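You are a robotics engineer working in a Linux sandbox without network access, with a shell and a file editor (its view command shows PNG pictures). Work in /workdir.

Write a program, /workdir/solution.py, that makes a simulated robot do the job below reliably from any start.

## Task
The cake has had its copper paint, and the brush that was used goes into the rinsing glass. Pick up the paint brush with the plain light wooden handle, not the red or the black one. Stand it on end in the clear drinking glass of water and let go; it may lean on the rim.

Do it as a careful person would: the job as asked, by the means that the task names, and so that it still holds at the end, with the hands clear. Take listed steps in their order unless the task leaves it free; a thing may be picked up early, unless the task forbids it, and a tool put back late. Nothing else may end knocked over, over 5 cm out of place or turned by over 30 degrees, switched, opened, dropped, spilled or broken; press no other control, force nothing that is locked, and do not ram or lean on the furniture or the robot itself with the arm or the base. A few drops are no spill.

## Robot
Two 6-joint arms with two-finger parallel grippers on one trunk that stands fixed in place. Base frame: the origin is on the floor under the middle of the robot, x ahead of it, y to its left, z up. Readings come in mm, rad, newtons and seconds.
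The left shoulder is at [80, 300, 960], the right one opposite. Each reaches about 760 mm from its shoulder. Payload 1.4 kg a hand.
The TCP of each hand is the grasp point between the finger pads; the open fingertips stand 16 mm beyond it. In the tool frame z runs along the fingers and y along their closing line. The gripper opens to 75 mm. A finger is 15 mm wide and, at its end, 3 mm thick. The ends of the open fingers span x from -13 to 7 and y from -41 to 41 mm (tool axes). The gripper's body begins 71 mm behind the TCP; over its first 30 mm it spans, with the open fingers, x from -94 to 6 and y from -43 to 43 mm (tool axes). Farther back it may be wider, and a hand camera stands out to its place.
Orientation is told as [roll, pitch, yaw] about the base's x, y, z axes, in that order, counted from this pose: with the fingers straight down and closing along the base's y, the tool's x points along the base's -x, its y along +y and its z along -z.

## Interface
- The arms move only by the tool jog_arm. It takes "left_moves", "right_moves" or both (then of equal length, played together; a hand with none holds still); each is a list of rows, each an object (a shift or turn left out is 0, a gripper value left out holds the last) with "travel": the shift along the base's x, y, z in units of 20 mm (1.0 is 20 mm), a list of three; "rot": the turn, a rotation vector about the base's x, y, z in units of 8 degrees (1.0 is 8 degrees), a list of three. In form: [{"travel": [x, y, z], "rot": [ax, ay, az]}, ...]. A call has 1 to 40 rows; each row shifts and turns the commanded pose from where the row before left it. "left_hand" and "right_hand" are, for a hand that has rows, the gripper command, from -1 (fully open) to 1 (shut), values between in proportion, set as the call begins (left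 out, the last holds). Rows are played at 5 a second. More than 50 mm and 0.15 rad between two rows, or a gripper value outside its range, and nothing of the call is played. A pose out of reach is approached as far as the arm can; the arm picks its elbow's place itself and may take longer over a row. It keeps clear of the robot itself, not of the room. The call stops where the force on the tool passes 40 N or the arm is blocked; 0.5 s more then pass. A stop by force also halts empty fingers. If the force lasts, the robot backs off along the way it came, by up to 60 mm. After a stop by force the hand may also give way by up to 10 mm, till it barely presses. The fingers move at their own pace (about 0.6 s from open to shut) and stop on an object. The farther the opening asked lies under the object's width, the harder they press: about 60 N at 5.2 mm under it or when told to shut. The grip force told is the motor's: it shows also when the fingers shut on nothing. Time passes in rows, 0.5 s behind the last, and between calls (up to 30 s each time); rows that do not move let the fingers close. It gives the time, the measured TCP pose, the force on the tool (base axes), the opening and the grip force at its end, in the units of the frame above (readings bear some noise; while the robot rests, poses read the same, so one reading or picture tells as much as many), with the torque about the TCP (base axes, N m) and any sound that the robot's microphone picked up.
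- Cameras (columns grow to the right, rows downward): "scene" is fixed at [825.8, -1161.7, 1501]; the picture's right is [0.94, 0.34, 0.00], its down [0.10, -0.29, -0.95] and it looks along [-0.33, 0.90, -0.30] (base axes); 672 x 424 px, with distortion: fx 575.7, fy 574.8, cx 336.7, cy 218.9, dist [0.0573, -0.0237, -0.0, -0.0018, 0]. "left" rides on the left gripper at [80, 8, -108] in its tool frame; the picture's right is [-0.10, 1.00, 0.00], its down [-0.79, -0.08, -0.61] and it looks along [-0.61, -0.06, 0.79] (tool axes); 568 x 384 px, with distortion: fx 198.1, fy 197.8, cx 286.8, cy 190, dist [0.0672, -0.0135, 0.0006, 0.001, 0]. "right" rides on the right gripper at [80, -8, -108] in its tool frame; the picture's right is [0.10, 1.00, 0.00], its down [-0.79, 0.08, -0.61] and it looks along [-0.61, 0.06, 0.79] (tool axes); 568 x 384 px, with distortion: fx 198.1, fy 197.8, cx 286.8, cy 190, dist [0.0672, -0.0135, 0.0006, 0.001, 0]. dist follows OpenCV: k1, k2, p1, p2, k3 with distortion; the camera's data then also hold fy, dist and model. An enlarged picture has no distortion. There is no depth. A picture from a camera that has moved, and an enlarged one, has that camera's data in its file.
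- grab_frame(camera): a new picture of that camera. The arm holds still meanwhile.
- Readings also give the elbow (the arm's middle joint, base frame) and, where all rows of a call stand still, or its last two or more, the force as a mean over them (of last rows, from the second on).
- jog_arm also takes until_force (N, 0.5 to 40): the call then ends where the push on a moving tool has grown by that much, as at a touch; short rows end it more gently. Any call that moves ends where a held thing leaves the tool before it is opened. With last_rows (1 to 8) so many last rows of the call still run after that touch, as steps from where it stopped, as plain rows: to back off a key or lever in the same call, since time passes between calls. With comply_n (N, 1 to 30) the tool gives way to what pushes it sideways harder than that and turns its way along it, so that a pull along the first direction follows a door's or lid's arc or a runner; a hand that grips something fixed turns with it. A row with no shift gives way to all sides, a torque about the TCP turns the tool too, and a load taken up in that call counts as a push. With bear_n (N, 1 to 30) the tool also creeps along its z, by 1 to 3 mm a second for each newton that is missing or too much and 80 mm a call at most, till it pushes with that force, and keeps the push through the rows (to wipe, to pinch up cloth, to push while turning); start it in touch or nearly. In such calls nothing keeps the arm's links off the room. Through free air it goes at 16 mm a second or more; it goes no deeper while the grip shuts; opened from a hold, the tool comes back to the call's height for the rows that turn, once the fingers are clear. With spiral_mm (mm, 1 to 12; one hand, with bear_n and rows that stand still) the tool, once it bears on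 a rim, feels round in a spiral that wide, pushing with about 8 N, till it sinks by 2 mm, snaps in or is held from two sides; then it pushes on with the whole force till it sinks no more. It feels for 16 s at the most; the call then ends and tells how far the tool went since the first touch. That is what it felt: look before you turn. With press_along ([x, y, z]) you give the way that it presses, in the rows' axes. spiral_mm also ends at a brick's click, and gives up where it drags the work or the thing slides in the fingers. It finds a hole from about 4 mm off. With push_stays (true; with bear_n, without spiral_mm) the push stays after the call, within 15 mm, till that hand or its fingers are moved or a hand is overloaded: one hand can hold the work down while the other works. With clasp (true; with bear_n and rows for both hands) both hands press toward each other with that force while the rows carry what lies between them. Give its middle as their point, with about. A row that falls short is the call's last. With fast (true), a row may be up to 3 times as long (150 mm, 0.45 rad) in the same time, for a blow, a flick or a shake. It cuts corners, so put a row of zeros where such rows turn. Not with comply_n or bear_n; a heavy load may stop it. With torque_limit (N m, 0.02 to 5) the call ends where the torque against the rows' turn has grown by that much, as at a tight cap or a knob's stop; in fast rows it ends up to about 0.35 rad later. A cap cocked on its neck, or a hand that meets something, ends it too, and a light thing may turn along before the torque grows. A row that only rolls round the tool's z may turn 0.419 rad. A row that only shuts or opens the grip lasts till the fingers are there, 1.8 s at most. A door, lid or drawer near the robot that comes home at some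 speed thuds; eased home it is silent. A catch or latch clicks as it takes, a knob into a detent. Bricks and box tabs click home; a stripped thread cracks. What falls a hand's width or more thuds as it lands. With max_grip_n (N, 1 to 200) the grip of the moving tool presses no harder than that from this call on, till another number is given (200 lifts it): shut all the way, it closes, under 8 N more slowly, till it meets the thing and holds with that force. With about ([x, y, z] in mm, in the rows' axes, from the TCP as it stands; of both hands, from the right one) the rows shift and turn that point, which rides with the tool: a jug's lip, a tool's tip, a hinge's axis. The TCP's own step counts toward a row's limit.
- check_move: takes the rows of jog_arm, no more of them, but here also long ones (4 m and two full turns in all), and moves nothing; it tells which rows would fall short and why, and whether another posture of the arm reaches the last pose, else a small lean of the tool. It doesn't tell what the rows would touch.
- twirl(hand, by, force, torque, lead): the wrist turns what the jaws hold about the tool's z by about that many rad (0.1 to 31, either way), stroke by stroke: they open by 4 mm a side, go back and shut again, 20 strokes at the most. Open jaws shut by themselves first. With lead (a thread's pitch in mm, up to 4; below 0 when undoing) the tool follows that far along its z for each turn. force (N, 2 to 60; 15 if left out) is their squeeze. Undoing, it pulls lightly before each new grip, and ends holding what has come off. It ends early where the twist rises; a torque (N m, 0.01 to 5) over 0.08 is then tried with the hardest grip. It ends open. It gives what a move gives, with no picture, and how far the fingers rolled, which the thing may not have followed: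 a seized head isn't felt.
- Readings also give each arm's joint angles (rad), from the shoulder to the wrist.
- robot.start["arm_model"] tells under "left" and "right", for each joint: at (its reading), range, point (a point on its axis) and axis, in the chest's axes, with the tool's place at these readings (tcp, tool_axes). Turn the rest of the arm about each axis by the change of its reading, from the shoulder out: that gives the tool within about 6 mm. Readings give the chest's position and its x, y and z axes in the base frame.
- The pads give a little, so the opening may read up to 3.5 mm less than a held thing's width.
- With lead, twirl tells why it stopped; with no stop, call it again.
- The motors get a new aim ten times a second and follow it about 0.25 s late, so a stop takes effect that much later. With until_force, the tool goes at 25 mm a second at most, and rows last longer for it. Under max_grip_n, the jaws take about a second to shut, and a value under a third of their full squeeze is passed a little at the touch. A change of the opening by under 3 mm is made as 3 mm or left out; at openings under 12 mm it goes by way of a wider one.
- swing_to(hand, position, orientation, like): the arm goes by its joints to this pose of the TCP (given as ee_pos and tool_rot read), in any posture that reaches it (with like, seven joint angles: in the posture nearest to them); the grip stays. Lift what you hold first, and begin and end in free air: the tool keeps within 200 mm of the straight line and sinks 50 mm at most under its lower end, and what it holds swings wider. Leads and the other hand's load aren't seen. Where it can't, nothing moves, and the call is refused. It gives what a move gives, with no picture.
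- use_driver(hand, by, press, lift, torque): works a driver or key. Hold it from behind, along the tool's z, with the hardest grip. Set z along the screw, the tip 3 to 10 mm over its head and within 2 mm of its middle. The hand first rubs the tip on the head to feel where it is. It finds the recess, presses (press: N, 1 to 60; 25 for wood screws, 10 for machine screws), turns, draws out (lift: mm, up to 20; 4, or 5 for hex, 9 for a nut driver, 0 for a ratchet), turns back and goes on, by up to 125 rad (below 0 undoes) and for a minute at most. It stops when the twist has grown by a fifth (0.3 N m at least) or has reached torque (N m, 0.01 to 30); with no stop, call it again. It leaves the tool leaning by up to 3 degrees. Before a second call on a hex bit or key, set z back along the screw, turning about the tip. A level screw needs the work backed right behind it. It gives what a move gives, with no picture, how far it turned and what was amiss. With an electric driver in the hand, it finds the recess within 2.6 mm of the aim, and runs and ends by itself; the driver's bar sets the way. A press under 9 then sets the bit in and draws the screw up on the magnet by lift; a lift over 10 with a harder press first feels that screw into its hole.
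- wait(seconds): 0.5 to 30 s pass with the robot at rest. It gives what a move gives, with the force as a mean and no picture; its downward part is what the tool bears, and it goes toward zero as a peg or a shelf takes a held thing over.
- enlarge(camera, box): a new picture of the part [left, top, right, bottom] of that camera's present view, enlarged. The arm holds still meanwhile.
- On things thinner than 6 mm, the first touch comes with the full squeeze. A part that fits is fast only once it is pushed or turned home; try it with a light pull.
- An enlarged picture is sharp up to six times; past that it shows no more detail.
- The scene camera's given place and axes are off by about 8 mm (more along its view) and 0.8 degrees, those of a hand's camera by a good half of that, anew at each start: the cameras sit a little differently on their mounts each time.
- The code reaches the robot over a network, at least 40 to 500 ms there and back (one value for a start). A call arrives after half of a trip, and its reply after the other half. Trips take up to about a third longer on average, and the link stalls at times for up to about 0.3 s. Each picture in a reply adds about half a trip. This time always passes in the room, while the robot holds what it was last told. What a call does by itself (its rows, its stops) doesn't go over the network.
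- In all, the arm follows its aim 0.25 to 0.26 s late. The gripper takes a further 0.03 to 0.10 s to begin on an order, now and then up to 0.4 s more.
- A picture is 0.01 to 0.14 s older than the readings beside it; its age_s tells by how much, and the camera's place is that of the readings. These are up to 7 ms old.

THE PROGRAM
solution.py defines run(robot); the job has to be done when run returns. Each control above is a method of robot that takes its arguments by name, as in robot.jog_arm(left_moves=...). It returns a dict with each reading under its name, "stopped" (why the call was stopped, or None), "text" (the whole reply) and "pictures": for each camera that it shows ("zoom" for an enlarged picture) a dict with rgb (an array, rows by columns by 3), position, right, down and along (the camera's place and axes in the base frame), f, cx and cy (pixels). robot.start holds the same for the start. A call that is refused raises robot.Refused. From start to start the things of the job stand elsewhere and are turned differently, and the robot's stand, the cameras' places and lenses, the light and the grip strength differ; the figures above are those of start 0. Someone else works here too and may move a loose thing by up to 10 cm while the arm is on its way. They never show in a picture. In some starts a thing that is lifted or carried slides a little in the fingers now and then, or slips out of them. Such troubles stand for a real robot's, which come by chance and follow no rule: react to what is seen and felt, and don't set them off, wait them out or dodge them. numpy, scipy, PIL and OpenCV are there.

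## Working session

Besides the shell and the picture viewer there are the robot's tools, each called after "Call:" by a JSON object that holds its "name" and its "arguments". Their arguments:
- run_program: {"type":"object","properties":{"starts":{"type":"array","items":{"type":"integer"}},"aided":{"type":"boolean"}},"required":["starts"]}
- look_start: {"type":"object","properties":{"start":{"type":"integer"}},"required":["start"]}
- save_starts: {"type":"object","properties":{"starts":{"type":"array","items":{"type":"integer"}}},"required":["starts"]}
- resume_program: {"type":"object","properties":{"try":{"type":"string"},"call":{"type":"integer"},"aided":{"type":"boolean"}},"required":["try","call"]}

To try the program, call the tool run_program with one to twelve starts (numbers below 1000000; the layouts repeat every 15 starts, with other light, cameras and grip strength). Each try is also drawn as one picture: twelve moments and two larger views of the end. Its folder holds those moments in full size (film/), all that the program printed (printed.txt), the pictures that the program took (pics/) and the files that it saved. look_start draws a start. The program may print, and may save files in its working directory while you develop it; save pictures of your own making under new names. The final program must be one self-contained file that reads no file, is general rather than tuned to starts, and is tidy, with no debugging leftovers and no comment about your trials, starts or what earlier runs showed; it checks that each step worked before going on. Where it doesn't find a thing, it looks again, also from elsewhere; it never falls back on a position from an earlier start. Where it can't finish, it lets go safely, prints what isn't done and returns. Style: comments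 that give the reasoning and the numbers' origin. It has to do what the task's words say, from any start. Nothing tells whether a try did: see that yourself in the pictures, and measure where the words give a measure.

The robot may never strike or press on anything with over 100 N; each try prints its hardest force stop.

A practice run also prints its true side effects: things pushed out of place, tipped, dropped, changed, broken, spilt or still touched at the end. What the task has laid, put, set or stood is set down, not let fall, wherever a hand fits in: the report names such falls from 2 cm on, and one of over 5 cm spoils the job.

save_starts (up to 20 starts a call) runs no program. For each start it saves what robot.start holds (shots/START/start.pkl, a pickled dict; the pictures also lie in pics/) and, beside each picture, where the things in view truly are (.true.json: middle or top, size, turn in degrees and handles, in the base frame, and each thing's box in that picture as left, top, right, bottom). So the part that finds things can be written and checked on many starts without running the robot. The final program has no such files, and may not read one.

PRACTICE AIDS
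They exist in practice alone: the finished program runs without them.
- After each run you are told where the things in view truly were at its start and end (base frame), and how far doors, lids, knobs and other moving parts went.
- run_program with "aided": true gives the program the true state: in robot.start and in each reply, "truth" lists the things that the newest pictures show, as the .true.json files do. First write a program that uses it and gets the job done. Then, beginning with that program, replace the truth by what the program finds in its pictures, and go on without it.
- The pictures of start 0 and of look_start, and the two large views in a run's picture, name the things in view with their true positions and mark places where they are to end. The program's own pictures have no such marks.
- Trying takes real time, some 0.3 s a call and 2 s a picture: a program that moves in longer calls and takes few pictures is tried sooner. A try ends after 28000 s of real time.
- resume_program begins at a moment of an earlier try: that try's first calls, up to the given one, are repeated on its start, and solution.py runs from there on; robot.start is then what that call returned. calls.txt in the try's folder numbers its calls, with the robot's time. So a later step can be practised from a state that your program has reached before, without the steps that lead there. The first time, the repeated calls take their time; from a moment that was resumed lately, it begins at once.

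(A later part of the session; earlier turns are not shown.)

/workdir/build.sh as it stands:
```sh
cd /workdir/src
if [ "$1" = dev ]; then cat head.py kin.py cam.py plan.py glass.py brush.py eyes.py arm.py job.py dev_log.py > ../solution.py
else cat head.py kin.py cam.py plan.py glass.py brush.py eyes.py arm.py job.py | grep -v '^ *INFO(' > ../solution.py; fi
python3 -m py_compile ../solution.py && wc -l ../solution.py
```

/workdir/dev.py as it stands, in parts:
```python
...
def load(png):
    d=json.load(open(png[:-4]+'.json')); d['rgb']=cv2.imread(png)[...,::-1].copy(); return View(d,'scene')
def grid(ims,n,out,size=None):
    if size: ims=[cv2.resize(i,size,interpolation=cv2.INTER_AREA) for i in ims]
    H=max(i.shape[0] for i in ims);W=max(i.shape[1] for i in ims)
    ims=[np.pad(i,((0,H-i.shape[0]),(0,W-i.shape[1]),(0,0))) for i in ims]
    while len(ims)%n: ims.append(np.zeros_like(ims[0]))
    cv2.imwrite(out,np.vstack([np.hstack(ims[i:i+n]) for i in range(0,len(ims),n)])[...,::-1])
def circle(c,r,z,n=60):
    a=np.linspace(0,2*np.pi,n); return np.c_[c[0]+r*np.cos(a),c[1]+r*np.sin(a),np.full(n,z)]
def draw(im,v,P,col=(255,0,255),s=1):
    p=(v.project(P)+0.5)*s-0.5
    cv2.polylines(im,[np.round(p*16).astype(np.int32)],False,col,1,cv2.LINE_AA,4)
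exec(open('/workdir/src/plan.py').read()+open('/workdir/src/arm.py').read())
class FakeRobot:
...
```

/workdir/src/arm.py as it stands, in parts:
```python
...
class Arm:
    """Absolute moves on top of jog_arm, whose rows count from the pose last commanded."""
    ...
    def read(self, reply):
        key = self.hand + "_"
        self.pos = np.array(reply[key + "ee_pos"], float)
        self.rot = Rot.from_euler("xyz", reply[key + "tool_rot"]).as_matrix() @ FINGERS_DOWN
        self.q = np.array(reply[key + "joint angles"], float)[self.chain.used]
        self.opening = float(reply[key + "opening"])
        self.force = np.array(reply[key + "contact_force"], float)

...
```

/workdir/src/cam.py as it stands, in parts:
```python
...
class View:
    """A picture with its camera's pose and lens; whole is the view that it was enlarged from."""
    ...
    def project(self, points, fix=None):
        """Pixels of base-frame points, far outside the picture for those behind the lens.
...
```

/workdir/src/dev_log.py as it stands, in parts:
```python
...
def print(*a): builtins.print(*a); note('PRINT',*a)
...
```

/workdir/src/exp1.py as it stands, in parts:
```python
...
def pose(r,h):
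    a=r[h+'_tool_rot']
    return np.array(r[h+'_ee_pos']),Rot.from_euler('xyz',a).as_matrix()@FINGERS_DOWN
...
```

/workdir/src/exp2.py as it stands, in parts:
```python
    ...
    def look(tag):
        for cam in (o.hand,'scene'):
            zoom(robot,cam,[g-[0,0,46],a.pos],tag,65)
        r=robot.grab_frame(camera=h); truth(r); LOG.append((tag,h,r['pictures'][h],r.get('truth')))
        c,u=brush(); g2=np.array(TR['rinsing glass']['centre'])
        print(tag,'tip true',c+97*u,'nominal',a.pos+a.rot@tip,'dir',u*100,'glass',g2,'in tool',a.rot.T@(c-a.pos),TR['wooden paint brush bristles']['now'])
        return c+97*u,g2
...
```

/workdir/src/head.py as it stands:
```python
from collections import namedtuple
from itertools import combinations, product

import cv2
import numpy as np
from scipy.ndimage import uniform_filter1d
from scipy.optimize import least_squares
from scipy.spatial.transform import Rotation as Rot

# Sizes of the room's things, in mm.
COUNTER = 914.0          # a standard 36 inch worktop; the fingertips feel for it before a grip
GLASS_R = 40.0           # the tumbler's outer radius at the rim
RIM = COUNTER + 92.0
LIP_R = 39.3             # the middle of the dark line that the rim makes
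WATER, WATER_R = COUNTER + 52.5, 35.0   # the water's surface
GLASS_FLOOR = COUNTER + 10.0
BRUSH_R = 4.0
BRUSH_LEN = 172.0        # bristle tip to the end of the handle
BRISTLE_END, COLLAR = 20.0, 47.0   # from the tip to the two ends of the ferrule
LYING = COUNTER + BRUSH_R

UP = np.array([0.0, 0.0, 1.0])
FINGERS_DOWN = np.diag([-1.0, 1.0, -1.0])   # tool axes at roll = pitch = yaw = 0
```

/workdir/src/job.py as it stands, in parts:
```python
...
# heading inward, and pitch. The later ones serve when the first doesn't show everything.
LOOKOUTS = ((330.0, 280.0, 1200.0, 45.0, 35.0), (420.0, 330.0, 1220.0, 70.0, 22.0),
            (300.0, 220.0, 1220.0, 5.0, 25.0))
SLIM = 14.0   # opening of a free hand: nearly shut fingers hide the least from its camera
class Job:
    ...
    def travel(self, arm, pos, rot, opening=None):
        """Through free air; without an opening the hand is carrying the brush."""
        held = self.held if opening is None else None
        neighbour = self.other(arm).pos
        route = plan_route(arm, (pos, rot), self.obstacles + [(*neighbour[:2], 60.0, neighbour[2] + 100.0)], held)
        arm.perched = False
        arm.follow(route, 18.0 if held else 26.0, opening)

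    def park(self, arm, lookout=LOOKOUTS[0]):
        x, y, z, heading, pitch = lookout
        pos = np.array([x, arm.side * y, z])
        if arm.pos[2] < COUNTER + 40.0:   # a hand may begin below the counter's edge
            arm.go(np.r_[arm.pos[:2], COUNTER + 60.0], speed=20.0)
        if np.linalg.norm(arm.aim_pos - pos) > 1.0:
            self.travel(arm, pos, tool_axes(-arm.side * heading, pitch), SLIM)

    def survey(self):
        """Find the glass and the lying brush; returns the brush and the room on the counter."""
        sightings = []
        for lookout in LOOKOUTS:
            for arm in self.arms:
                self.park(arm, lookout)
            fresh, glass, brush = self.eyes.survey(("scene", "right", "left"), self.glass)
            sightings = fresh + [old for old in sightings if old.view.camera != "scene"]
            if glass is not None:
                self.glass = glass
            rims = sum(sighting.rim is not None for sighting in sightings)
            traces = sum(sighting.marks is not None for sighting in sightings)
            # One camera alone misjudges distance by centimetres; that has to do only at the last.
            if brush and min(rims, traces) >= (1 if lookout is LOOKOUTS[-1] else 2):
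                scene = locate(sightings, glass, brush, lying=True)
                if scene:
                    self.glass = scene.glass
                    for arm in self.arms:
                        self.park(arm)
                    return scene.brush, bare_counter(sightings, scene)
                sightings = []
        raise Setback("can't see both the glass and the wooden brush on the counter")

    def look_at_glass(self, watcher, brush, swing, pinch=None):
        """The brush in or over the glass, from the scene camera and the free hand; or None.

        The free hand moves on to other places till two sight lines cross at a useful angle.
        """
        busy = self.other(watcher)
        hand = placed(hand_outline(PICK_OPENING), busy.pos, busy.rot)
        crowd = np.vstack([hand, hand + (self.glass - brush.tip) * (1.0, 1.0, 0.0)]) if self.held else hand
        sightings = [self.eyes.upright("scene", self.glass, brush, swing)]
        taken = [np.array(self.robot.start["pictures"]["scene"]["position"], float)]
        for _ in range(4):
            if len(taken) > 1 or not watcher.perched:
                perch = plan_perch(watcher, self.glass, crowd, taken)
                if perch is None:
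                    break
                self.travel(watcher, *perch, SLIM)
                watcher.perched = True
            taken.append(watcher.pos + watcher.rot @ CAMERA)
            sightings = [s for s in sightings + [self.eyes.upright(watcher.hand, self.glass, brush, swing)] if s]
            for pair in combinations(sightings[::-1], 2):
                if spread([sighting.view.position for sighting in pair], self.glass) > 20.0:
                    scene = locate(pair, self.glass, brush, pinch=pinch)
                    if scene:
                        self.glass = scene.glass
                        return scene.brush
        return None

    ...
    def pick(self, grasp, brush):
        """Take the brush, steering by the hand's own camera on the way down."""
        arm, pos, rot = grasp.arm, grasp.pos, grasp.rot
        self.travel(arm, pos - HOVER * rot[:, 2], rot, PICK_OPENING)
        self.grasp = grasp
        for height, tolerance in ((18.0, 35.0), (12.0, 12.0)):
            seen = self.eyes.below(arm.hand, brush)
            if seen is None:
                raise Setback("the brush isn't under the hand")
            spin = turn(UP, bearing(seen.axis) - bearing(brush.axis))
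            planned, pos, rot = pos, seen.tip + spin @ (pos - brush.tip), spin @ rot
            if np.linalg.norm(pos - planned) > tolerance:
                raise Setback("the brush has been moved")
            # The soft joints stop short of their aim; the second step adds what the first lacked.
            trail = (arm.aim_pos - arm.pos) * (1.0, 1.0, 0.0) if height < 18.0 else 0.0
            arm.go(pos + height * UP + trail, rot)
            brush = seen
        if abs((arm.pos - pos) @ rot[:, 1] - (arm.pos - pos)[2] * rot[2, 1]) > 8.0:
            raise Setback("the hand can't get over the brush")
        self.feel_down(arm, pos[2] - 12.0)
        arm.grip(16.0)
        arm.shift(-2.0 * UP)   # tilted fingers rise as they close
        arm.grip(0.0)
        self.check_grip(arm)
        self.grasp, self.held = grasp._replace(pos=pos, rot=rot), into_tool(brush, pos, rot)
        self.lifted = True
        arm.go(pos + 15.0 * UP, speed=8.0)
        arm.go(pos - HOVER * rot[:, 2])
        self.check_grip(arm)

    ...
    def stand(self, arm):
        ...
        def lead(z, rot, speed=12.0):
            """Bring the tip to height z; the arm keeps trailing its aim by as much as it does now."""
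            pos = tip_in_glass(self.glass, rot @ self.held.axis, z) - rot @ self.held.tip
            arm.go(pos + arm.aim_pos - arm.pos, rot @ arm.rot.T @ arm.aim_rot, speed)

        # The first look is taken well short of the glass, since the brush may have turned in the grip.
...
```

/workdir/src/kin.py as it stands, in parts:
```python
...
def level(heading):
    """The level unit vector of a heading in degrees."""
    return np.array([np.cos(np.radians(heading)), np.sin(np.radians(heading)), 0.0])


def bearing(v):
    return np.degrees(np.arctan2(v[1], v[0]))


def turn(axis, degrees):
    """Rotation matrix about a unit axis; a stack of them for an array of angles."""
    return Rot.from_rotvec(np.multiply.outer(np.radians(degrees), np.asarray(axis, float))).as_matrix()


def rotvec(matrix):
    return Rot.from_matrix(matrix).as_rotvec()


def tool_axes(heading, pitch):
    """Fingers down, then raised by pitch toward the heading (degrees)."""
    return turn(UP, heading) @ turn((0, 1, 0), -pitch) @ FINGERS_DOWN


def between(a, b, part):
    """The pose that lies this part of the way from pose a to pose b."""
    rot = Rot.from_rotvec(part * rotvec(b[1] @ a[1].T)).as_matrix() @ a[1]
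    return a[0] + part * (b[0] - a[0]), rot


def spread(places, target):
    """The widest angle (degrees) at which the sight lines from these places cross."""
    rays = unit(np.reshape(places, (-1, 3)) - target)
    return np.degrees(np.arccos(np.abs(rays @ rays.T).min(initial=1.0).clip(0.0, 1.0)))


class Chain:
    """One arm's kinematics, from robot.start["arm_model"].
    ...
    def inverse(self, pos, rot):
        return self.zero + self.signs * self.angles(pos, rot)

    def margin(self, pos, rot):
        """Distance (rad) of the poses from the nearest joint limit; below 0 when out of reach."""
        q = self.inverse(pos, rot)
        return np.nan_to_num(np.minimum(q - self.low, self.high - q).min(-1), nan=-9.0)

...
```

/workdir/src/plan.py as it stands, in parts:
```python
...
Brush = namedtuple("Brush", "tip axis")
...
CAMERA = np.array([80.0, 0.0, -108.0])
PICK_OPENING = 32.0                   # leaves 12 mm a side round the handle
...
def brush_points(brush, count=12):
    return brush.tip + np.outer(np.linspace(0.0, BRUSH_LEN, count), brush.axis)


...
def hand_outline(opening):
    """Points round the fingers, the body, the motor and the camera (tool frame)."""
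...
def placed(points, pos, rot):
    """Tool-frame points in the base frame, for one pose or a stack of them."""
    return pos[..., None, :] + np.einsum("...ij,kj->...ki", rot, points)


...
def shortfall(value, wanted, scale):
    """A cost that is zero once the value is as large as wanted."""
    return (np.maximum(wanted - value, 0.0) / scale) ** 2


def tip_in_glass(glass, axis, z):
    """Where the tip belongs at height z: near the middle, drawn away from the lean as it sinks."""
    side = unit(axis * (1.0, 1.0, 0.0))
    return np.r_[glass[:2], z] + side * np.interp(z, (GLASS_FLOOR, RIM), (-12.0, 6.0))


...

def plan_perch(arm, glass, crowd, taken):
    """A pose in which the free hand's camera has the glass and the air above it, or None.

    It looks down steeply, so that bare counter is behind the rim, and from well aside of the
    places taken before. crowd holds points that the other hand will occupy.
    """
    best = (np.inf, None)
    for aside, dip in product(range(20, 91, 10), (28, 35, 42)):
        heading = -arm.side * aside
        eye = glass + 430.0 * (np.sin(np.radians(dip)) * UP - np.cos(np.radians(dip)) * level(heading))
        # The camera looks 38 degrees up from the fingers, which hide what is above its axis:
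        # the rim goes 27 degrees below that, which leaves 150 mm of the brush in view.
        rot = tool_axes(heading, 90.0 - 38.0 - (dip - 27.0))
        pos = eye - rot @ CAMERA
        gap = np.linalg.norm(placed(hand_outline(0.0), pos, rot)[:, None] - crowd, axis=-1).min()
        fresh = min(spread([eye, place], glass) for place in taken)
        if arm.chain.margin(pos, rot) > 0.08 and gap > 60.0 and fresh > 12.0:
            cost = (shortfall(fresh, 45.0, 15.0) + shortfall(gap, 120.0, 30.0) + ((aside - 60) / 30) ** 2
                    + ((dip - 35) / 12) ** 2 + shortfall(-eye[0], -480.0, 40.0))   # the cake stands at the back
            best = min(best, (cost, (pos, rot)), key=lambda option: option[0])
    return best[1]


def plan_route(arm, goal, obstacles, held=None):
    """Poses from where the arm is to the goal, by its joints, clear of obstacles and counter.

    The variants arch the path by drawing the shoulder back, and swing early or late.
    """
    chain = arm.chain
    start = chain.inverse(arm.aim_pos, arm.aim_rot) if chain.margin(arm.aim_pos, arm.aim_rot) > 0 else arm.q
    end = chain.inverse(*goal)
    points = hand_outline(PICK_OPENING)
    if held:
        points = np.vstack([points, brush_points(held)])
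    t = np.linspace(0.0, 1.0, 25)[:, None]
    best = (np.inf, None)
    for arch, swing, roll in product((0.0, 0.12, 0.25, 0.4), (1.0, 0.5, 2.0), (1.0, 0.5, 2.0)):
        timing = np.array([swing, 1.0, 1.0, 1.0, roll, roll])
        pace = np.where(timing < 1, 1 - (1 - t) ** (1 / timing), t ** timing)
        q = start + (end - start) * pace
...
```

View /workdir/runs/008_start20/film.png

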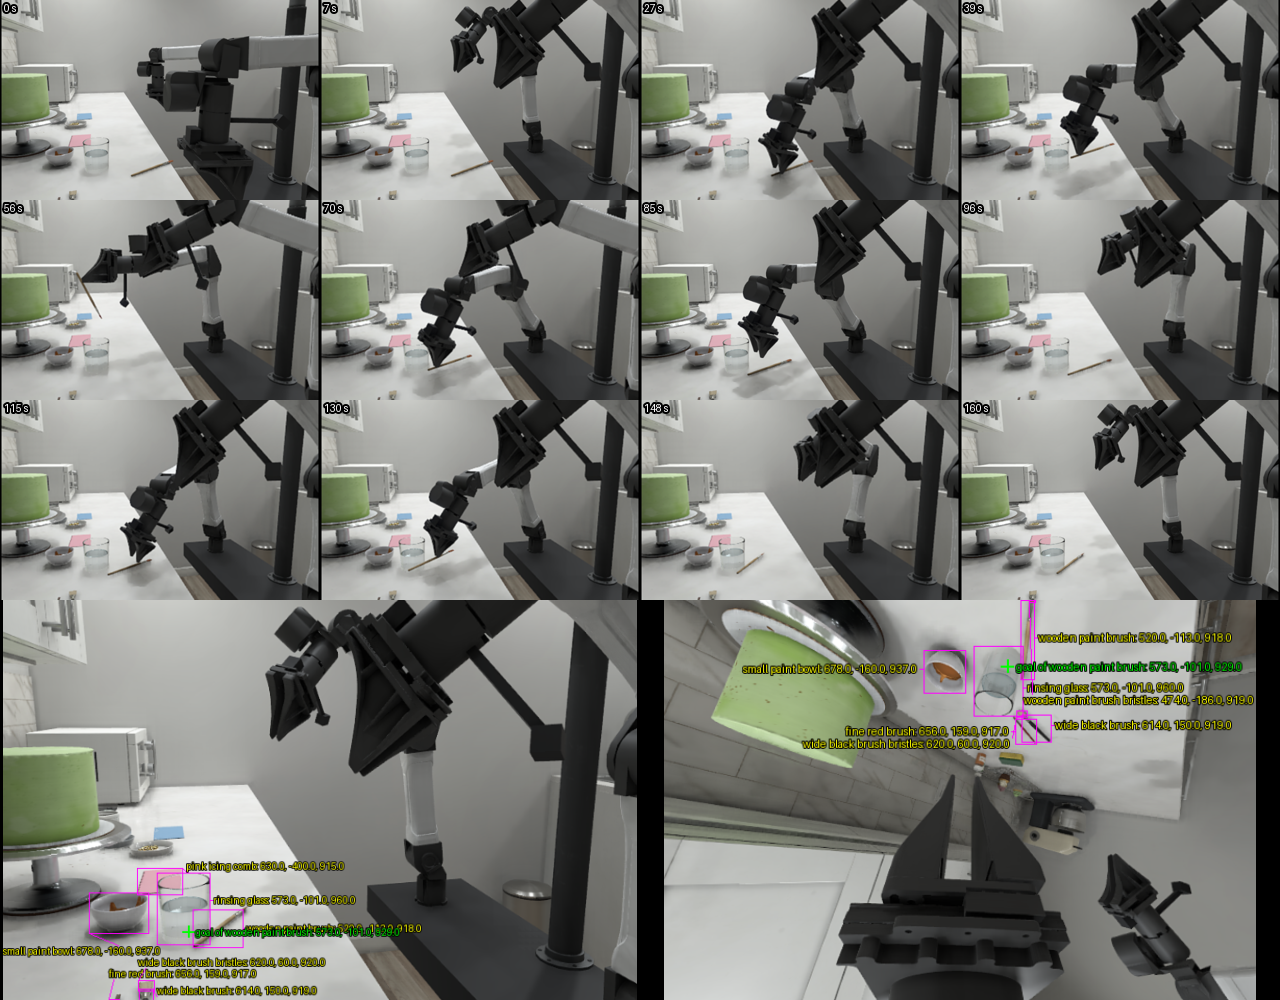

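```bash
cd /workdir; ls runs/008_start20; head -c 2500 runs/008_start20/calls.txt; echo; head -3 runs/008_start21/notes.txt;  head -4 runs/007_start5/moves.txt; python3 - <<'E'
import pickle
for n in (5,6):
    s=pickle.load(open(f'/workdir/shots/{n}/start.pkl','rb')); print({k:v for k,v in s.items() if 'ee_pos' in k or 'tool_rot' in k})
E
```

```text
calls.txt
film
film.png
log2.pkl
notes.txt
pics
printed.txt
solution.py
1 3.0 s jog_arm
2 6.8 s jog_arm
3 7.1 s grab_frame
4 7.9 s enlarge
5 8.5 s enlarge
6 9.0 s grab_frame
7 9.3 s enlarge
8 9.9 s enlarge
9 10.3 s grab_frame
10 10.8 s enlarge
11 11.3 s enlarge
12 16.6 s jog_arm
13 16.8 s grab_frame
14 18.8 s jog_arm
15 19.1 s grab_frame
16 21.6 s jog_arm
17 22.8 s jog_arm
18 23.9 s jog_arm
19 25.1 s jog_arm
20 26.2 s jog_arm
21 27.4 s jog_arm
22 28.6 s jog_arm
23 29.7 s jog_arm
24 31.4 s jog_arm
25 32.8 s jog_arm
26 34.5 s jog_arm
27 37.7 s jog_arm
28 39.5 s jog_arm
29 44.0 s jog_arm
30 44.2 s grab_frame
31 44.6 s enlarge
32 45.0 s enlarge
33 48.6 s jog_arm
34 48.9 s grab_frame
35 49.3 s enlarge
36 49.9 s enlarge
37 52.4 s jog_arm
38 52.7 s grab_frame
39 53.0 s enlarge
40 53.6 s enlarge
41 55.9 s jog_arm
42 56.1 s grab_frame
43 56.4 s enlarge
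44 57.1 s enlarge
45 58.3 s jog_arm
46 59.2 s jog_arm
47 60.5 s jog_arm
48 64.7 s jog_arm
49 66.4 s jog_arm
50 67.5 s jog_arm
51 68.6 s jog_arm
52 69.8 s jog_arm
53 70.9 s jog_arm
54 72.0 s jog_arm
55 73.2 s jog_arm
56 74.3 s jog_arm
57 75.4 s jog_arm
58 77.6 s jog_arm
59 79.1 s jog_arm
60 81.2 s jog_arm
61 84.7 s jog_arm
62 84.9 s grab_frame
63 85.3 s enlarge
64 85.7 s enlarge
65 90.1 s jog_arm
66 90.3 s grab_frame
67 90.6 s enlarge
68 91.2 s enlarge
69 91.8 s enlarge
70 94.4 s jog_arm
71 94.6 s grab_frame
72 95.0 s enlarge
73 95.6 s enlarge
74 99.0 s jog_arm
75 99.3 s grab_frame
76 99.6 s enlarge
77 100.3 s enlarge
78 100.8 s grab_frame
79 101.1 s enlarge
80 101.7 s enlarge
81 102.1 s grab_frame
82 102.4 s enlarge
83 102.9 s enlarge
84 109.2 s jog_arm
85 109.4 s grab_frame
86 111.4 s jog_arm
87 111.6 s grab_frame
88 114.2 s jog_arm
89 115.3 s jog_arm
90 116.4 s jog_arm
91 117.6 s jog_arm
92 118.7 s jog_arm
93 119.8 s jog_arm
94 121.0 s jog_arm
95 122.2 s jog_arm
96 123.9 s jog_arm
97 125.2 s jog_arm
98 127.0 s jog_arm
99 130.1 s jog_arm
100 131.8 s jog_arm
101 133.6 s jog_arm
102 134.5 s jog_arm
103 136.2 s jog_arm
104 137.8 s jog_arm
105 139.9 s jog_arm
106 140.1 s grab_frame
107 140.5 s enlarge
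108 141.0 s enlarge
109 144.6 s jog_arm
110 144.8 s grab_frame
111 145.2 s enlarge
112 145.7 s enlarge
113 148.3 s jog_arm
114 148.5 s grab_frame
115 148.8 s enlarge
116 149.3 s enlarge
117 152.5 s jog_arm
118 152.8 s grab_frame
119 153.1 s enlarge
120 153.7 s enlarge
121 154.1 s enlarge
122 154.6 s enlarge
123 155.0 s grab_frame
124 155.4 s enlarge
125 156.1 s enlarge
126 156.6 s enlarge
127 157.0 s enlarge
128 157.4 s grab_frame
129 157.8 s enlarge
130 158.7 s enlarge
131 159.1 s enlarge
132
      jog l 15 3.0 [ 398.  288. 1216.] F [-1. -1. -3.] 13.5 
      jog r 18 6.7 [ 399. -300. 1222.] F [-2. -1. -3.] 13.8 
  pic0 grab_frame {'camera': 'scene'}
       l 2.9 [ 338.7  280.3 1152.2] err [ 8.7  0.3 -7.8] [0.4 0.5 2.3] F [ 1.2 -1.2 -0.7] 75.0 
       r 6.2 [ 338.5 -291.8 1150.5] err [  8.5 -11.8  -9.5] [-1.  -0.  -2.2] F [-0.7 -0.2 -1.8] 75.0 
       r 15.8 [421.  -44.6 968.6] err [  5.3 -10.9  -2.7] [-1.4 -0.6 -0.8] F [-8.8 -7.3 -4.5] 31.7 
       r 18.3 [432.9 -36.7 947.5] err [ 6.9 -8.6  1.7] [-0.9 -1.4 -0.9] F [1.7 0.4 2.2] 31.7 
{'left_ee_pos': [303.4, 298.6, 1032.0], 'left_tool_rot': [-0.005, 0.016, -0.007], 'right_ee_pos': [236.8, -463.3, 1034.6], 'right_tool_rot': [-0.011, 0.0, -0.004]}
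{'left_ee_pos': [305.6, 298.5, 1033.0], 'left_tool_rot': [-0.005, -0.002, -0.007], 'right_ee_pos': [236.9, -462.3, 1034.5], 'right_tool_rot': [-0.007, 0.002, -0.002]}
```

Call:
{"name": "save_starts", "arguments": {"starts": [20,21]}}

```text
shots/20: start.pkl, pics/000_scene.true.json, pics/000_right.true.json, pics/000_left.true.json
shots/21: start.pkl, pics/000_scene.true.json, pics/000_right.true.json, pics/000_left.true.json
```

```bash
cd /workdir; cat > t15.py <<'E'
exec(open('dev.py').read())
r=FakeRobot(20); a=Arm(r,'left')
for L in ((330,280,1160,45,38),(330.0, 280.0, 1200.0, 45.0, 35.0), (420.0, 330.0, 1220.0, 70.0, 22.0),(300.0, 220.0, 1220.0, 5.0, 25.0)):
    p=np.array(L[:3],float); R=tool_axes(-L[3],L[4]); print(L,a.chain.margin(p,R),a.chain.inverse(p,R))
print(a.chain.low,a.chain.high,a.chain.base,a.chain.links,a.chain.wrist)
for h,pt in ((45,35),(45,42),(45,50),(70,35),(10,40)):
  print('heading',h,'pitch',pt)
  for z in (1240,1200,1160,1120):
    print(z,np.array([a.chain.margin(np.array([x,280,z],float),tool_axes(-h,pt)) for x in range(260,540,40)]))
E
python3 t15.py; grep -n "short\|reach" runs/008_start20/printed.txt | head
```

```text
(330, 280, 1160, 45, 38) -0.044305281902006666 [-0.12 -0.08  1.2   1.58  1.06 -0.79]
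(330.0, 280.0, 1200.0, 45.0, 35.0) -0.34174872356212727 [-0.1   0.13  0.71  1.88  1.11 -0.78]
(420.0, 330.0, 1220.0, 70.0, 22.0) -9.0 [-0.14   nan   nan   nan  1.2  -1.35]
(300.0, 220.0, 1220.0, 5.0, 25.0) -9.0 [0.35  nan  nan  nan 1.68 0.24]
[-2.58 -1.54  0.03 -1.54  0.03 -2.06] [3.02 2.06 3.05 1.54 3.11 2.06] [ 60.2 300.  919. ] [ 22.6 +263.j   247.4  +49.3j   -0.75 -74.02j] [ -44.02   -0.06 -166.23]
heading 45 pitch 35
1240 [-9. -9. -9. -9. -9. -9. -9.]
1200 [-0.36 -0.33 -0.35 -9.   -9.   -9.   -9.  ]
1160 [-0.16 -0.11 -0.09 -0.1  -0.17 -9.   -9.  ]
1120 [-0.    0.06  0.1   0.11  0.1   0.03 -9.  ]
heading 45 pitch 42
1240 [-0.57 -9.   -9.   -9.   -9.   -9.   -9.  ]
1200 [-0.29 -0.22 -0.19 -0.21 -9.   -9.   -9.  ]
1160 [-0.1  -0.02  0.03  0.05  0.03 -0.06 -9.  ]
1120 [0.05 0.14 0.2  0.23 0.24 0.21 0.13]
heading 45 pitch 50
1240 [-0.44 -0.34 -0.31 -9.   -9.   -9.   -9.  ]
1200 [-0.22 -0.1  -0.03  0.   -0.01 -9.   -9.  ]
1160 [-0.06  0.07  0.15  0.21  0.23  0.21  0.12]
1120 [0.09 0.22 0.32 0.38 0.41 0.41 0.38]
heading 70 pitch 35
1240 [-9. -9. -9. -9. -9. -9. -9.]
1200 [-0.68 -0.73 -9.   -9.   -9.   -9.   -9.  ]
1160 [-0.44 -0.41 -0.42 -0.51 -9.   -9.   -9.  ]
1120 [-0.26 -0.21 -0.2  -0.21 -0.28 -9.   -9.  ]
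heading 10 pitch 40
1240 [-0.26 -0.24 -0.27 -9.   -9.   -9.   -9.  ]
1200 [-0.04  0.01  0.05  0.05  0.01 -9.   -9.  ]
1160 [0.12 0.19 0.24 0.26 0.26 0.23 0.11]
1120 [0.26 0.34 0.4  0.44 0.45 0.44 0.4 ]
```

```bash
cd /workdir; cat >> dev.py <<'E'
def log2(run):
    L=pickle.load(open(glob.glob(f'/workdir/runs/{run}')[0]+'/log2.pkl','rb')); whole={}; out=[]
    for name,cam,p,tr in L:
        if name in('grab_frame','enlarge'):
            p=dict(p); p['rgb']=cv2.imdecode(p['rgb'],1); v=View(p,cam,whole.get(cam) if name=='enlarge' else None); v.rgb=p['rgb']
            if name=='grab_frame': whole[cam]=v
            out.append((name,cam,v,tr))
        else: out.append((name,cam,p,tr))
    return out
def annotated(L,n):
    v=L[n][2]; im=v.rgb.copy(); k=n+1
    while k<len(L) and L[k][0] in('glass','trace'):
        if L[k][0]=='glass':
            s,c=L[k][2][2]; px=v.project(c); cv2.drawMarker(im,tuple(np.round(px).astype(int)),(255,0,255),0,12,1); cv2.putText(im,'%.2f'%s,(5,50),0,0.7,(255,0,255),2)
        else:
            g=Brush(*L[k][2][0]); draw(im,v,brush_points(g),(0,200,255))
            for m,col in zip(L[k][2][3] or (),((255,0,0),(0,255,0),(0,0,255))): cv2.circle(im,tuple(np.round(v.project(m[1])).astype(int)),7,col,2 if m[2] else 1)
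        k+=1
    cv2.putText(im,f'{n} {L[n][1]}',(5,22),0,0.7,(255,255,0),2); return im
E
cat > show.py <<'E'
exec(open('/workdir/dev.py').read())
import sys
ims=[]
for spec in sys.argv[1:]:
    run,idx=spec.split(':'); L=log2(run)
    if '-' in idx: a,b=map(int,idx.split('-')); I=range(a,min(b+1,len(L)))
    else: I=map(int,idx.split(','))
    ims+=[annotated(L,n) for n in I if L[n][0] in('grab_frame','enlarge')]
grid(ims,3 if len(ims)<10 else 4,'/workdir/pics/a.png',(510,340) if len(ims)<10 else (420,280))
E
grep -n -B3 "GLASS right 45.0 0.52\|GLASS left 45.0 0.20 . 557" runs/008_start20/notes.txt
```

```text
50-      jog l 12 48.6 [ 468.  117. 1222.] F [-4.  2. -5.] 14.3 
51-  pic25 grab_frame {'camera': 'left'}
52-  pic26 enlarge {'camera': 'left', 'box': [127, 0, 266, 106]}
53:    GLASS left 45.0 0.20 [ 557. -100.  971.]
--
98-      jog r 15 90.1 [ 440. -255. 1224.] F [3. 0. 4.] 14.4 
99-  pic48 grab_frame {'camera': 'right'}
100-  pic49 enlarge {'camera': 'right', 'box': [311, 0, 452, 106]}
101:    GLASS right 45.0 0.52 [ 571.  -87. 1007.]
```

```bash
cd /workdir; python3 show.py 008_start20:25,26,48,49,8,9
```

```text
(no output)
```

View /workdir/pics/a.png

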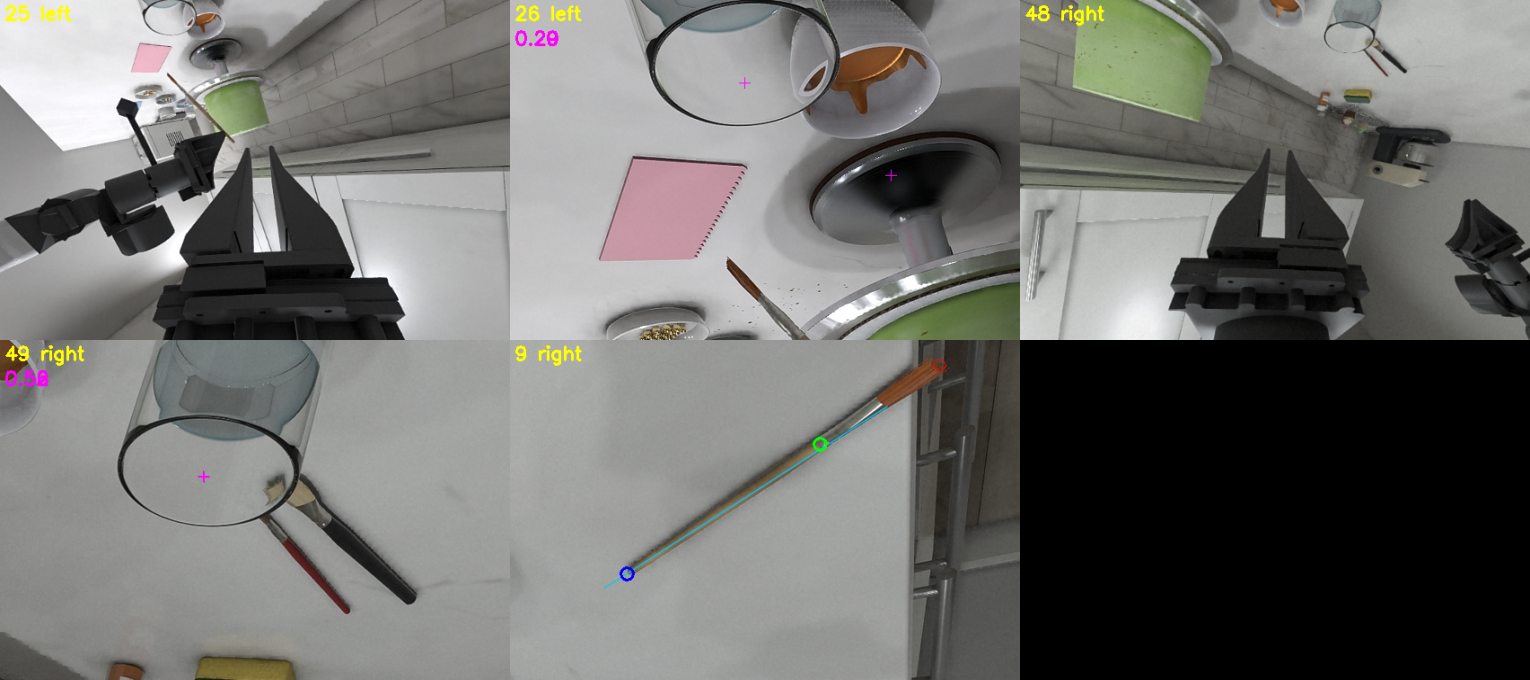

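```bash
cd /workdir; cat > src/arm.py <<'E'


# ---------------------------------------------------------------- moving

class Setback(Exception):
    """A step didn't work; the hands are freed and the job starts over with a new look."""


class Arm:
    """Moves to absolute poses on top of jog_arm.

    Each move is counted from the measured pose. The soft joints trail their command by about
    as much after it as before, so this takes out their sag, and errors don't add up.
    """

    def __init__(self, robot, hand):
        self.robot, self.hand = robot, hand
        self.side = 1.0 if hand == "left" else -1.0
        self.chain = Chain(robot.start, hand)
        self.post = None   # the lookout at which it stands, or "perch" beside the glass
        self.read(robot.start)

    def read(self, reply):
        key = self.hand + "_"
        self.pos = np.array(reply[key + "ee_pos"], float)
        self.rot = Rot.from_euler("xyz", reply[key + "tool_rot"]).as_matrix() @ FINGERS_DOWN
        self.q = np.array(reply[key + "joint angles"], float)[self.chain.used]
        self.opening = float(reply[key + "opening"])
        self.force = np.array(reply[key + "contact_force"], float)

    def play(self, poses, opening=None):
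        """Send the poses as rows; opening in mm, 0 to squeeze."""
        poses = [(self.pos, self.rot)] + poses
        rows = [{"travel": ((b[0] - a[0]) / 20.0).tolist(),
                 "rot": (rotvec(b[1] @ a[1].T) / np.radians(8.0)).tolist()} for a, b in zip(poses, poses[1:])]
        for first in range(0, len(rows), 40):
            order = {self.hand + "_moves": rows[first:first + 40]}
            if opening is not None:
                order[self.hand + "_hand"] = float(1.0 - 2.0 * opening / 75.0)
            reply = self.robot.jog_arm(**order)
            self.read(reply)
            if reply["stopped"]:
                raise Setback(reply["stopped"])

    def follow(self, path, speed, opening=None):
        """Run through closely spaced poses at up to speed mm a row, easing in and out."""
        path = [(self.pos, self.rot)] + path
        # A turn counts as the arc of a point 220 mm out, the length of the hand.
        steps = [max(np.linalg.norm(b[0] - a[0]), 220.0 * np.linalg.norm(rotvec(b[1] @ a[1].T)), 1e-6)
                 for a, b in zip(path, path[1:])]
        marks = np.r_[0.0, np.cumsum(steps)]
        count = int(np.ceil(marks[-1] / speed)) + 2
        pace = np.minimum(np.minimum(np.arange(1, count + 1), np.arange(count, 0, -1)), 2.0)
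        poses = []
        for mark in np.cumsum(pace) / pace.sum() * marks[-1]:
            i = min(max(np.searchsorted(marks, mark), 1), len(steps))
            poses.append(between(path[i - 1], path[i], (mark - marks[i - 1]) / steps[i - 1]))
        self.post = None
        self.play(poses, opening)

    def go(self, pos, rot=None, speed=12.0):
        self.follow([(pos, self.rot if rot is None else rot)], speed)

    def shift(self, step, speed=12.0):
        self.go(self.pos + step, None, speed)

    def rest(self):
        """Take fresh readings."""
        self.play([(self.pos, self.rot)])

    def grip(self, opening):
        self.play([(self.pos, self.rot)] * 4, opening)
E
python3 - <<'E'
s=open('/workdir/src/plan.py').read()
a=s.index("def plan_perch("); b=s.index("def plan_route(")
s=s[:a]+'''def plan_perch(arm, glass, crowd, taken):
    """A pose in which the free hand's camera has the glass and the air above it, or None.

    It looks down steeply, so that bare counter is behind the rim, and from well aside of the
    places taken before. crowd holds points that the other hand will occupy.
    """
    target = glass + 45.0 * UP
    best = (np.inf, None)
    for aside, dip, roll in product(range(20, 91, 10), (22, 28, 34), range(-120, 121, 30)):
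        # The fingers fill one half of the picture. The other half's middle lies 14 degrees
        # off the fingers' direction; the wrist rolls round that line as its limits demand.
        sight = tool_axes(-arm.side * aside, 90.0 - dip)
        rot = sight @ turn(UP, roll) @ turn((0, 1, 0), 14.0)
        eye = target - 420.0 * sight[:, 2]
        pos = eye - rot @ CAMERA
        margin = arm.chain.margin(pos, rot)
        fresh = min(spread([eye, place], glass) for place in taken)
        if margin > 0.08 and fresh > 12.0:
            gap = np.linalg.norm(placed(hand_outline(0.0), pos, rot)[:, None] - crowd, axis=-1).min()
            cost = (shortfall(fresh, 45.0, 15.0) + shortfall(gap, 120.0, 30.0) + shortfall(margin, 0.25, 0.2)
                    + ((aside - 55) / 30) ** 2 + ((dip - 30) / 8) ** 2 + (roll / 150) ** 2
                    + shortfall(-eye[0], -480.0, 40.0))   # tall things stand at the counter's back
            if gap > 60.0:
                best = min(best, (cost, (pos, rot)), key=lambda option: option[0])
    return best[1]


'''+s[b:]
s=s.replace('''    start = chain.inverse(arm.aim_pos, arm.aim_rot) if chain.margin(arm.aim_pos, arm.aim_rot) > 0 else arm.q
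    end = chain.inverse(*goal)
''','''    if chain.margin(*goal) < -0.03:
        raise Setback(f"the {arm.hand} arm can't reach {np.round(goal[0])}")
    start = chain.inverse(arm.pos, arm.rot) if chain.margin(arm.pos, arm.rot) > -0.1 else arm.q
    end = chain.inverse(*goal)
''')
open('/workdir/src/plan.py','w').write(s)

s=open('/workdir/src/job.py').read()
s=s.replace('''LOOKOUTS = ((330.0, 280.0, 1200.0, 45.0, 35.0), (420.0, 330.0, 1220.0, 70.0, 22.0),
            (300.0, 220.0, 1220.0, 5.0, 25.0))''','''LOOKOUTS = ((340.0, 290.0, 1135.0, 42.0, 40.0), (340.0, 220.0, 1160.0, 5.0, 38.0),
            (430.0, 360.0, 1100.0, 65.0, 44.0))''')
s=s.replace("        arm.perched = False\n","")
s=s.replace('''        pos = np.array([x, arm.side * y, z])
''','')
s=s.replace('''        if np.linalg.norm(arm.aim_pos - pos) > 1.0:
            self.travel(arm, pos, tool_axes(-arm.side * heading, pitch), SLIM)
''','''        if arm.post != lookout:
            self.travel(arm, np.array([x, arm.side * y, z]), tool_axes(-arm.side * heading, pitch), SLIM)
            arm.post = lookout
''')
s=s.replace("not watcher.perched:",'watcher.post != "perch":').replace("watcher.perched = True",'watcher.post = "perch"')
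s=s.replace('''            # The soft joints stop short of their aim; the second step adds what the first lacked.
            trail = (arm.aim_pos - arm.pos) * (1.0, 1.0, 0.0) if height < 18.0 else 0.0
            arm.go(pos + height * UP + trail, rot)
''','''            arm.go(pos + height * UP, rot)
''')
s=s.replace('''            """Bring the tip to height z; the arm keeps trailing its aim by as much as it does now."""
            pos = tip_in_glass(self.glass, rot @ self.held.axis, z) - rot @ self.held.tip
            arm.go(pos + arm.aim_pos - arm.pos, rot @ arm.rot.T @ arm.aim_rot, speed)
''','''            """Bring the tip to its place at height z."""
            arm.go(tip_in_glass(self.glass, rot @ self.held.axis, z) - rot @ self.held.tip, rot, speed)
''')
s=s.replace("arm.aim_pos","arm.pos").replace("arm.aim_rot","arm.rot")
s=s.replace('''            if brush and min(rims, traces) >= (1 if lookout is LOOKOUTS[-1] else 2):''','''            if brush and rims and traces >= (1 if lookout is LOOKOUTS[-1] else 2):''')
open('/workdir/src/job.py','w').write(s)
E
cat > t15.py <<'E'
exec(open('dev.py').read()); exec(open('src/job.py').read())
import time
np.set_printoptions(precision=0)
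r=FakeRobot(20)
for h in ('left','right'):
  a=Arm(r,h)
  print([round(float(a.chain.margin(np.array([L[0],a.side*L[1],L[2]]),tool_axes(-a.side*L[3],L[4]))),2) for L in LOOKOUTS])
  for g in ((560,-193),(560,162),(709,-193),(709,162)):
    g=np.array([*g,RIM]); o=Arm(r,'left' if h=='right' else 'right'); rot=tool_axes(bearing(g-o.chain.base),66)
    crowd=np.vstack([placed(hand_outline(32),g+150*UP+k*level(bearing(g-o.chain.base)),rot) for k in (50,-50)])
    for sc in ([750,750,1300],[750,-850,1400]):
        taken=[np.array(sc,float)]; out=[]; t=time.time()
        for k in range(4):
            p=plan_perch(a,g,crowd,taken)
            if p is None: break
            eye=p[0]+p[1]@CAMERA; d=eye-g; out.append(f"{eye} el{np.degrees(np.arctan2(d[2],np.hypot(*d[:2]))):.0f} x{spread([eye,sc],g):.0f}"); taken.append(eye)
        print(h,g[:2],sc[1],' | '.join(out),'%.1f'%(time.time()-t))
E
python3 t15.py; sh build.sh dev
```

```text
[0.12, 0.19, -0.29]
left [ 560. -193.] 750 [ 322.   91. 1248.] el33 x49 | [ 496.  172. 1248.] el33 x25 | [ 212.  -66. 1248.] el33 x74 0.3
left [ 560. -193.] -850 [ 322.   91. 1248.] el33 x67 | [ 496.  172. 1248.] el33 x63 | [ 212.  -66. 1248.] el33 x81 0.3
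left [560. 162.] 750 [ 322.  446. 1248.] el33 x50 | [ 212.  289. 1248.] el33 x75 0.2
left [560. 162.] -850 [ 322.  446. 1248.] el33 x61 | [ 212.  289. 1248.] el33 x78 0.2
left [ 709. -193.] 750 [ 471.   91. 1248.] el33 x41 | [ 361.  -66. 1248.] el33 x66 | [ 576.  173. 1208.] el27 x23 0.2
left [ 709. -193.] -850 [ 471.   91. 1248.] el33 x73 | [ 361.  -66. 1248.] el33 x90 | [ 576.  173. 1208.] el27 x60 0.2
left [709. 162.] 750 [ 471.  446. 1248.] el33 x38 | [ 361.  289. 1248.] el33 x63 0.2
left [709. 162.] -850 [ 471.  446. 1248.] el33 x65 | [ 361.  289. 1248.] el33 x84 0.2
[0.12, 0.19, -0.29]
right [ 560. -193.] 750 [ 276. -431. 1248.] el33 x62 | [ 212. -320. 1248.] el33 x75 0.2
right [ 560. -193.] -850 [ 276. -431. 1248.] el33 x55 | [ 212. -320. 1248.] el33 x71 0.2
right [560. 162.] 750 [ 322. -122. 1248.] el33 x62 | [ 496. -203. 1248.] el33 x59 | [ 212.   35. 1248.] el33 x77 0.3
right [560. 162.] -850 [ 322. -122. 1248.] el33 x46 | [ 212.   35. 1248.] el33 x71 | [ 496. -203. 1248.] el33 x22 0.3
right [ 709. -193.] 750 [ 471. -477. 1248.] el33 x62 | [ 361. -320. 1248.] el33 x82 0.2
right [ 709. -193.] -850 [ 425. -431. 1248.] el33 x45 | [ 361. -320. 1248.] el33 x61 0.2
right [709. 162.] 750 [ 471. -122. 1248.] el33 x69 | [ 361.   35. 1248.] el33 x87 | [ 576. -204. 1208.] el27 x56 0.2
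right [709. 162.] -850 [ 471. -122. 1248.] el33 x39 | [ 361.   35. 1248.] el33 x64 | [ 576. -204. 1208.] el27 x21 0.2
1191 ../solution.py
```

```bash
cd /workdir; python3 - <<'E'
s=open('/workdir/src/job.py').read()
s=s.replace("(430.0, 360.0, 1100.0, 65.0, 44.0))","(440.0, 370.0, 1110.0, 55.0, 50.0))")
s=s.replace('''        hand = placed(hand_outline(PICK_OPENING), busy.pos, busy.rot)
''','''        hand = np.vstack([placed(hand_outline(PICK_OPENING), busy.pos, busy.rot),
                          np.linspace(busy.elbow, busy.pos + busy.rot @ busy.chain.wrist, 8)])
''')
open('/workdir/src/job.py','w').write(s)
s=open('/workdir/src/arm.py').read()
s=s.replace('''        self.opening = float''','''        self.elbow = np.array(reply[key + "elbow"], float)
        self.opening = float''')
open('/workdir/src/arm.py','w').write(s)
s=open('/workdir/src/plan.py').read()
s=s.replace("shortfall(gap, 120.0, 30.0)","shortfall(gap, 140.0, 30.0)").replace("if gap > 60.0:","if gap > 80.0:")
open('/workdir/src/plan.py','w').write(s)
E
python3 t15.py | head -1; sh build.sh dev
cat > summ.sh <<'E'
for d in /workdir/runs/$1*; do echo "== $(basename $d)"; grep -E "${2:-LOCATE|GRASP|PRINT|SETDOWN|NONE|Error|slow|stopped}" $d/notes.txt | cut -c1-${3:-170}; done
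E
```

```text
[0.12, 0.19, -0.08]
1193 ../solution.py
```

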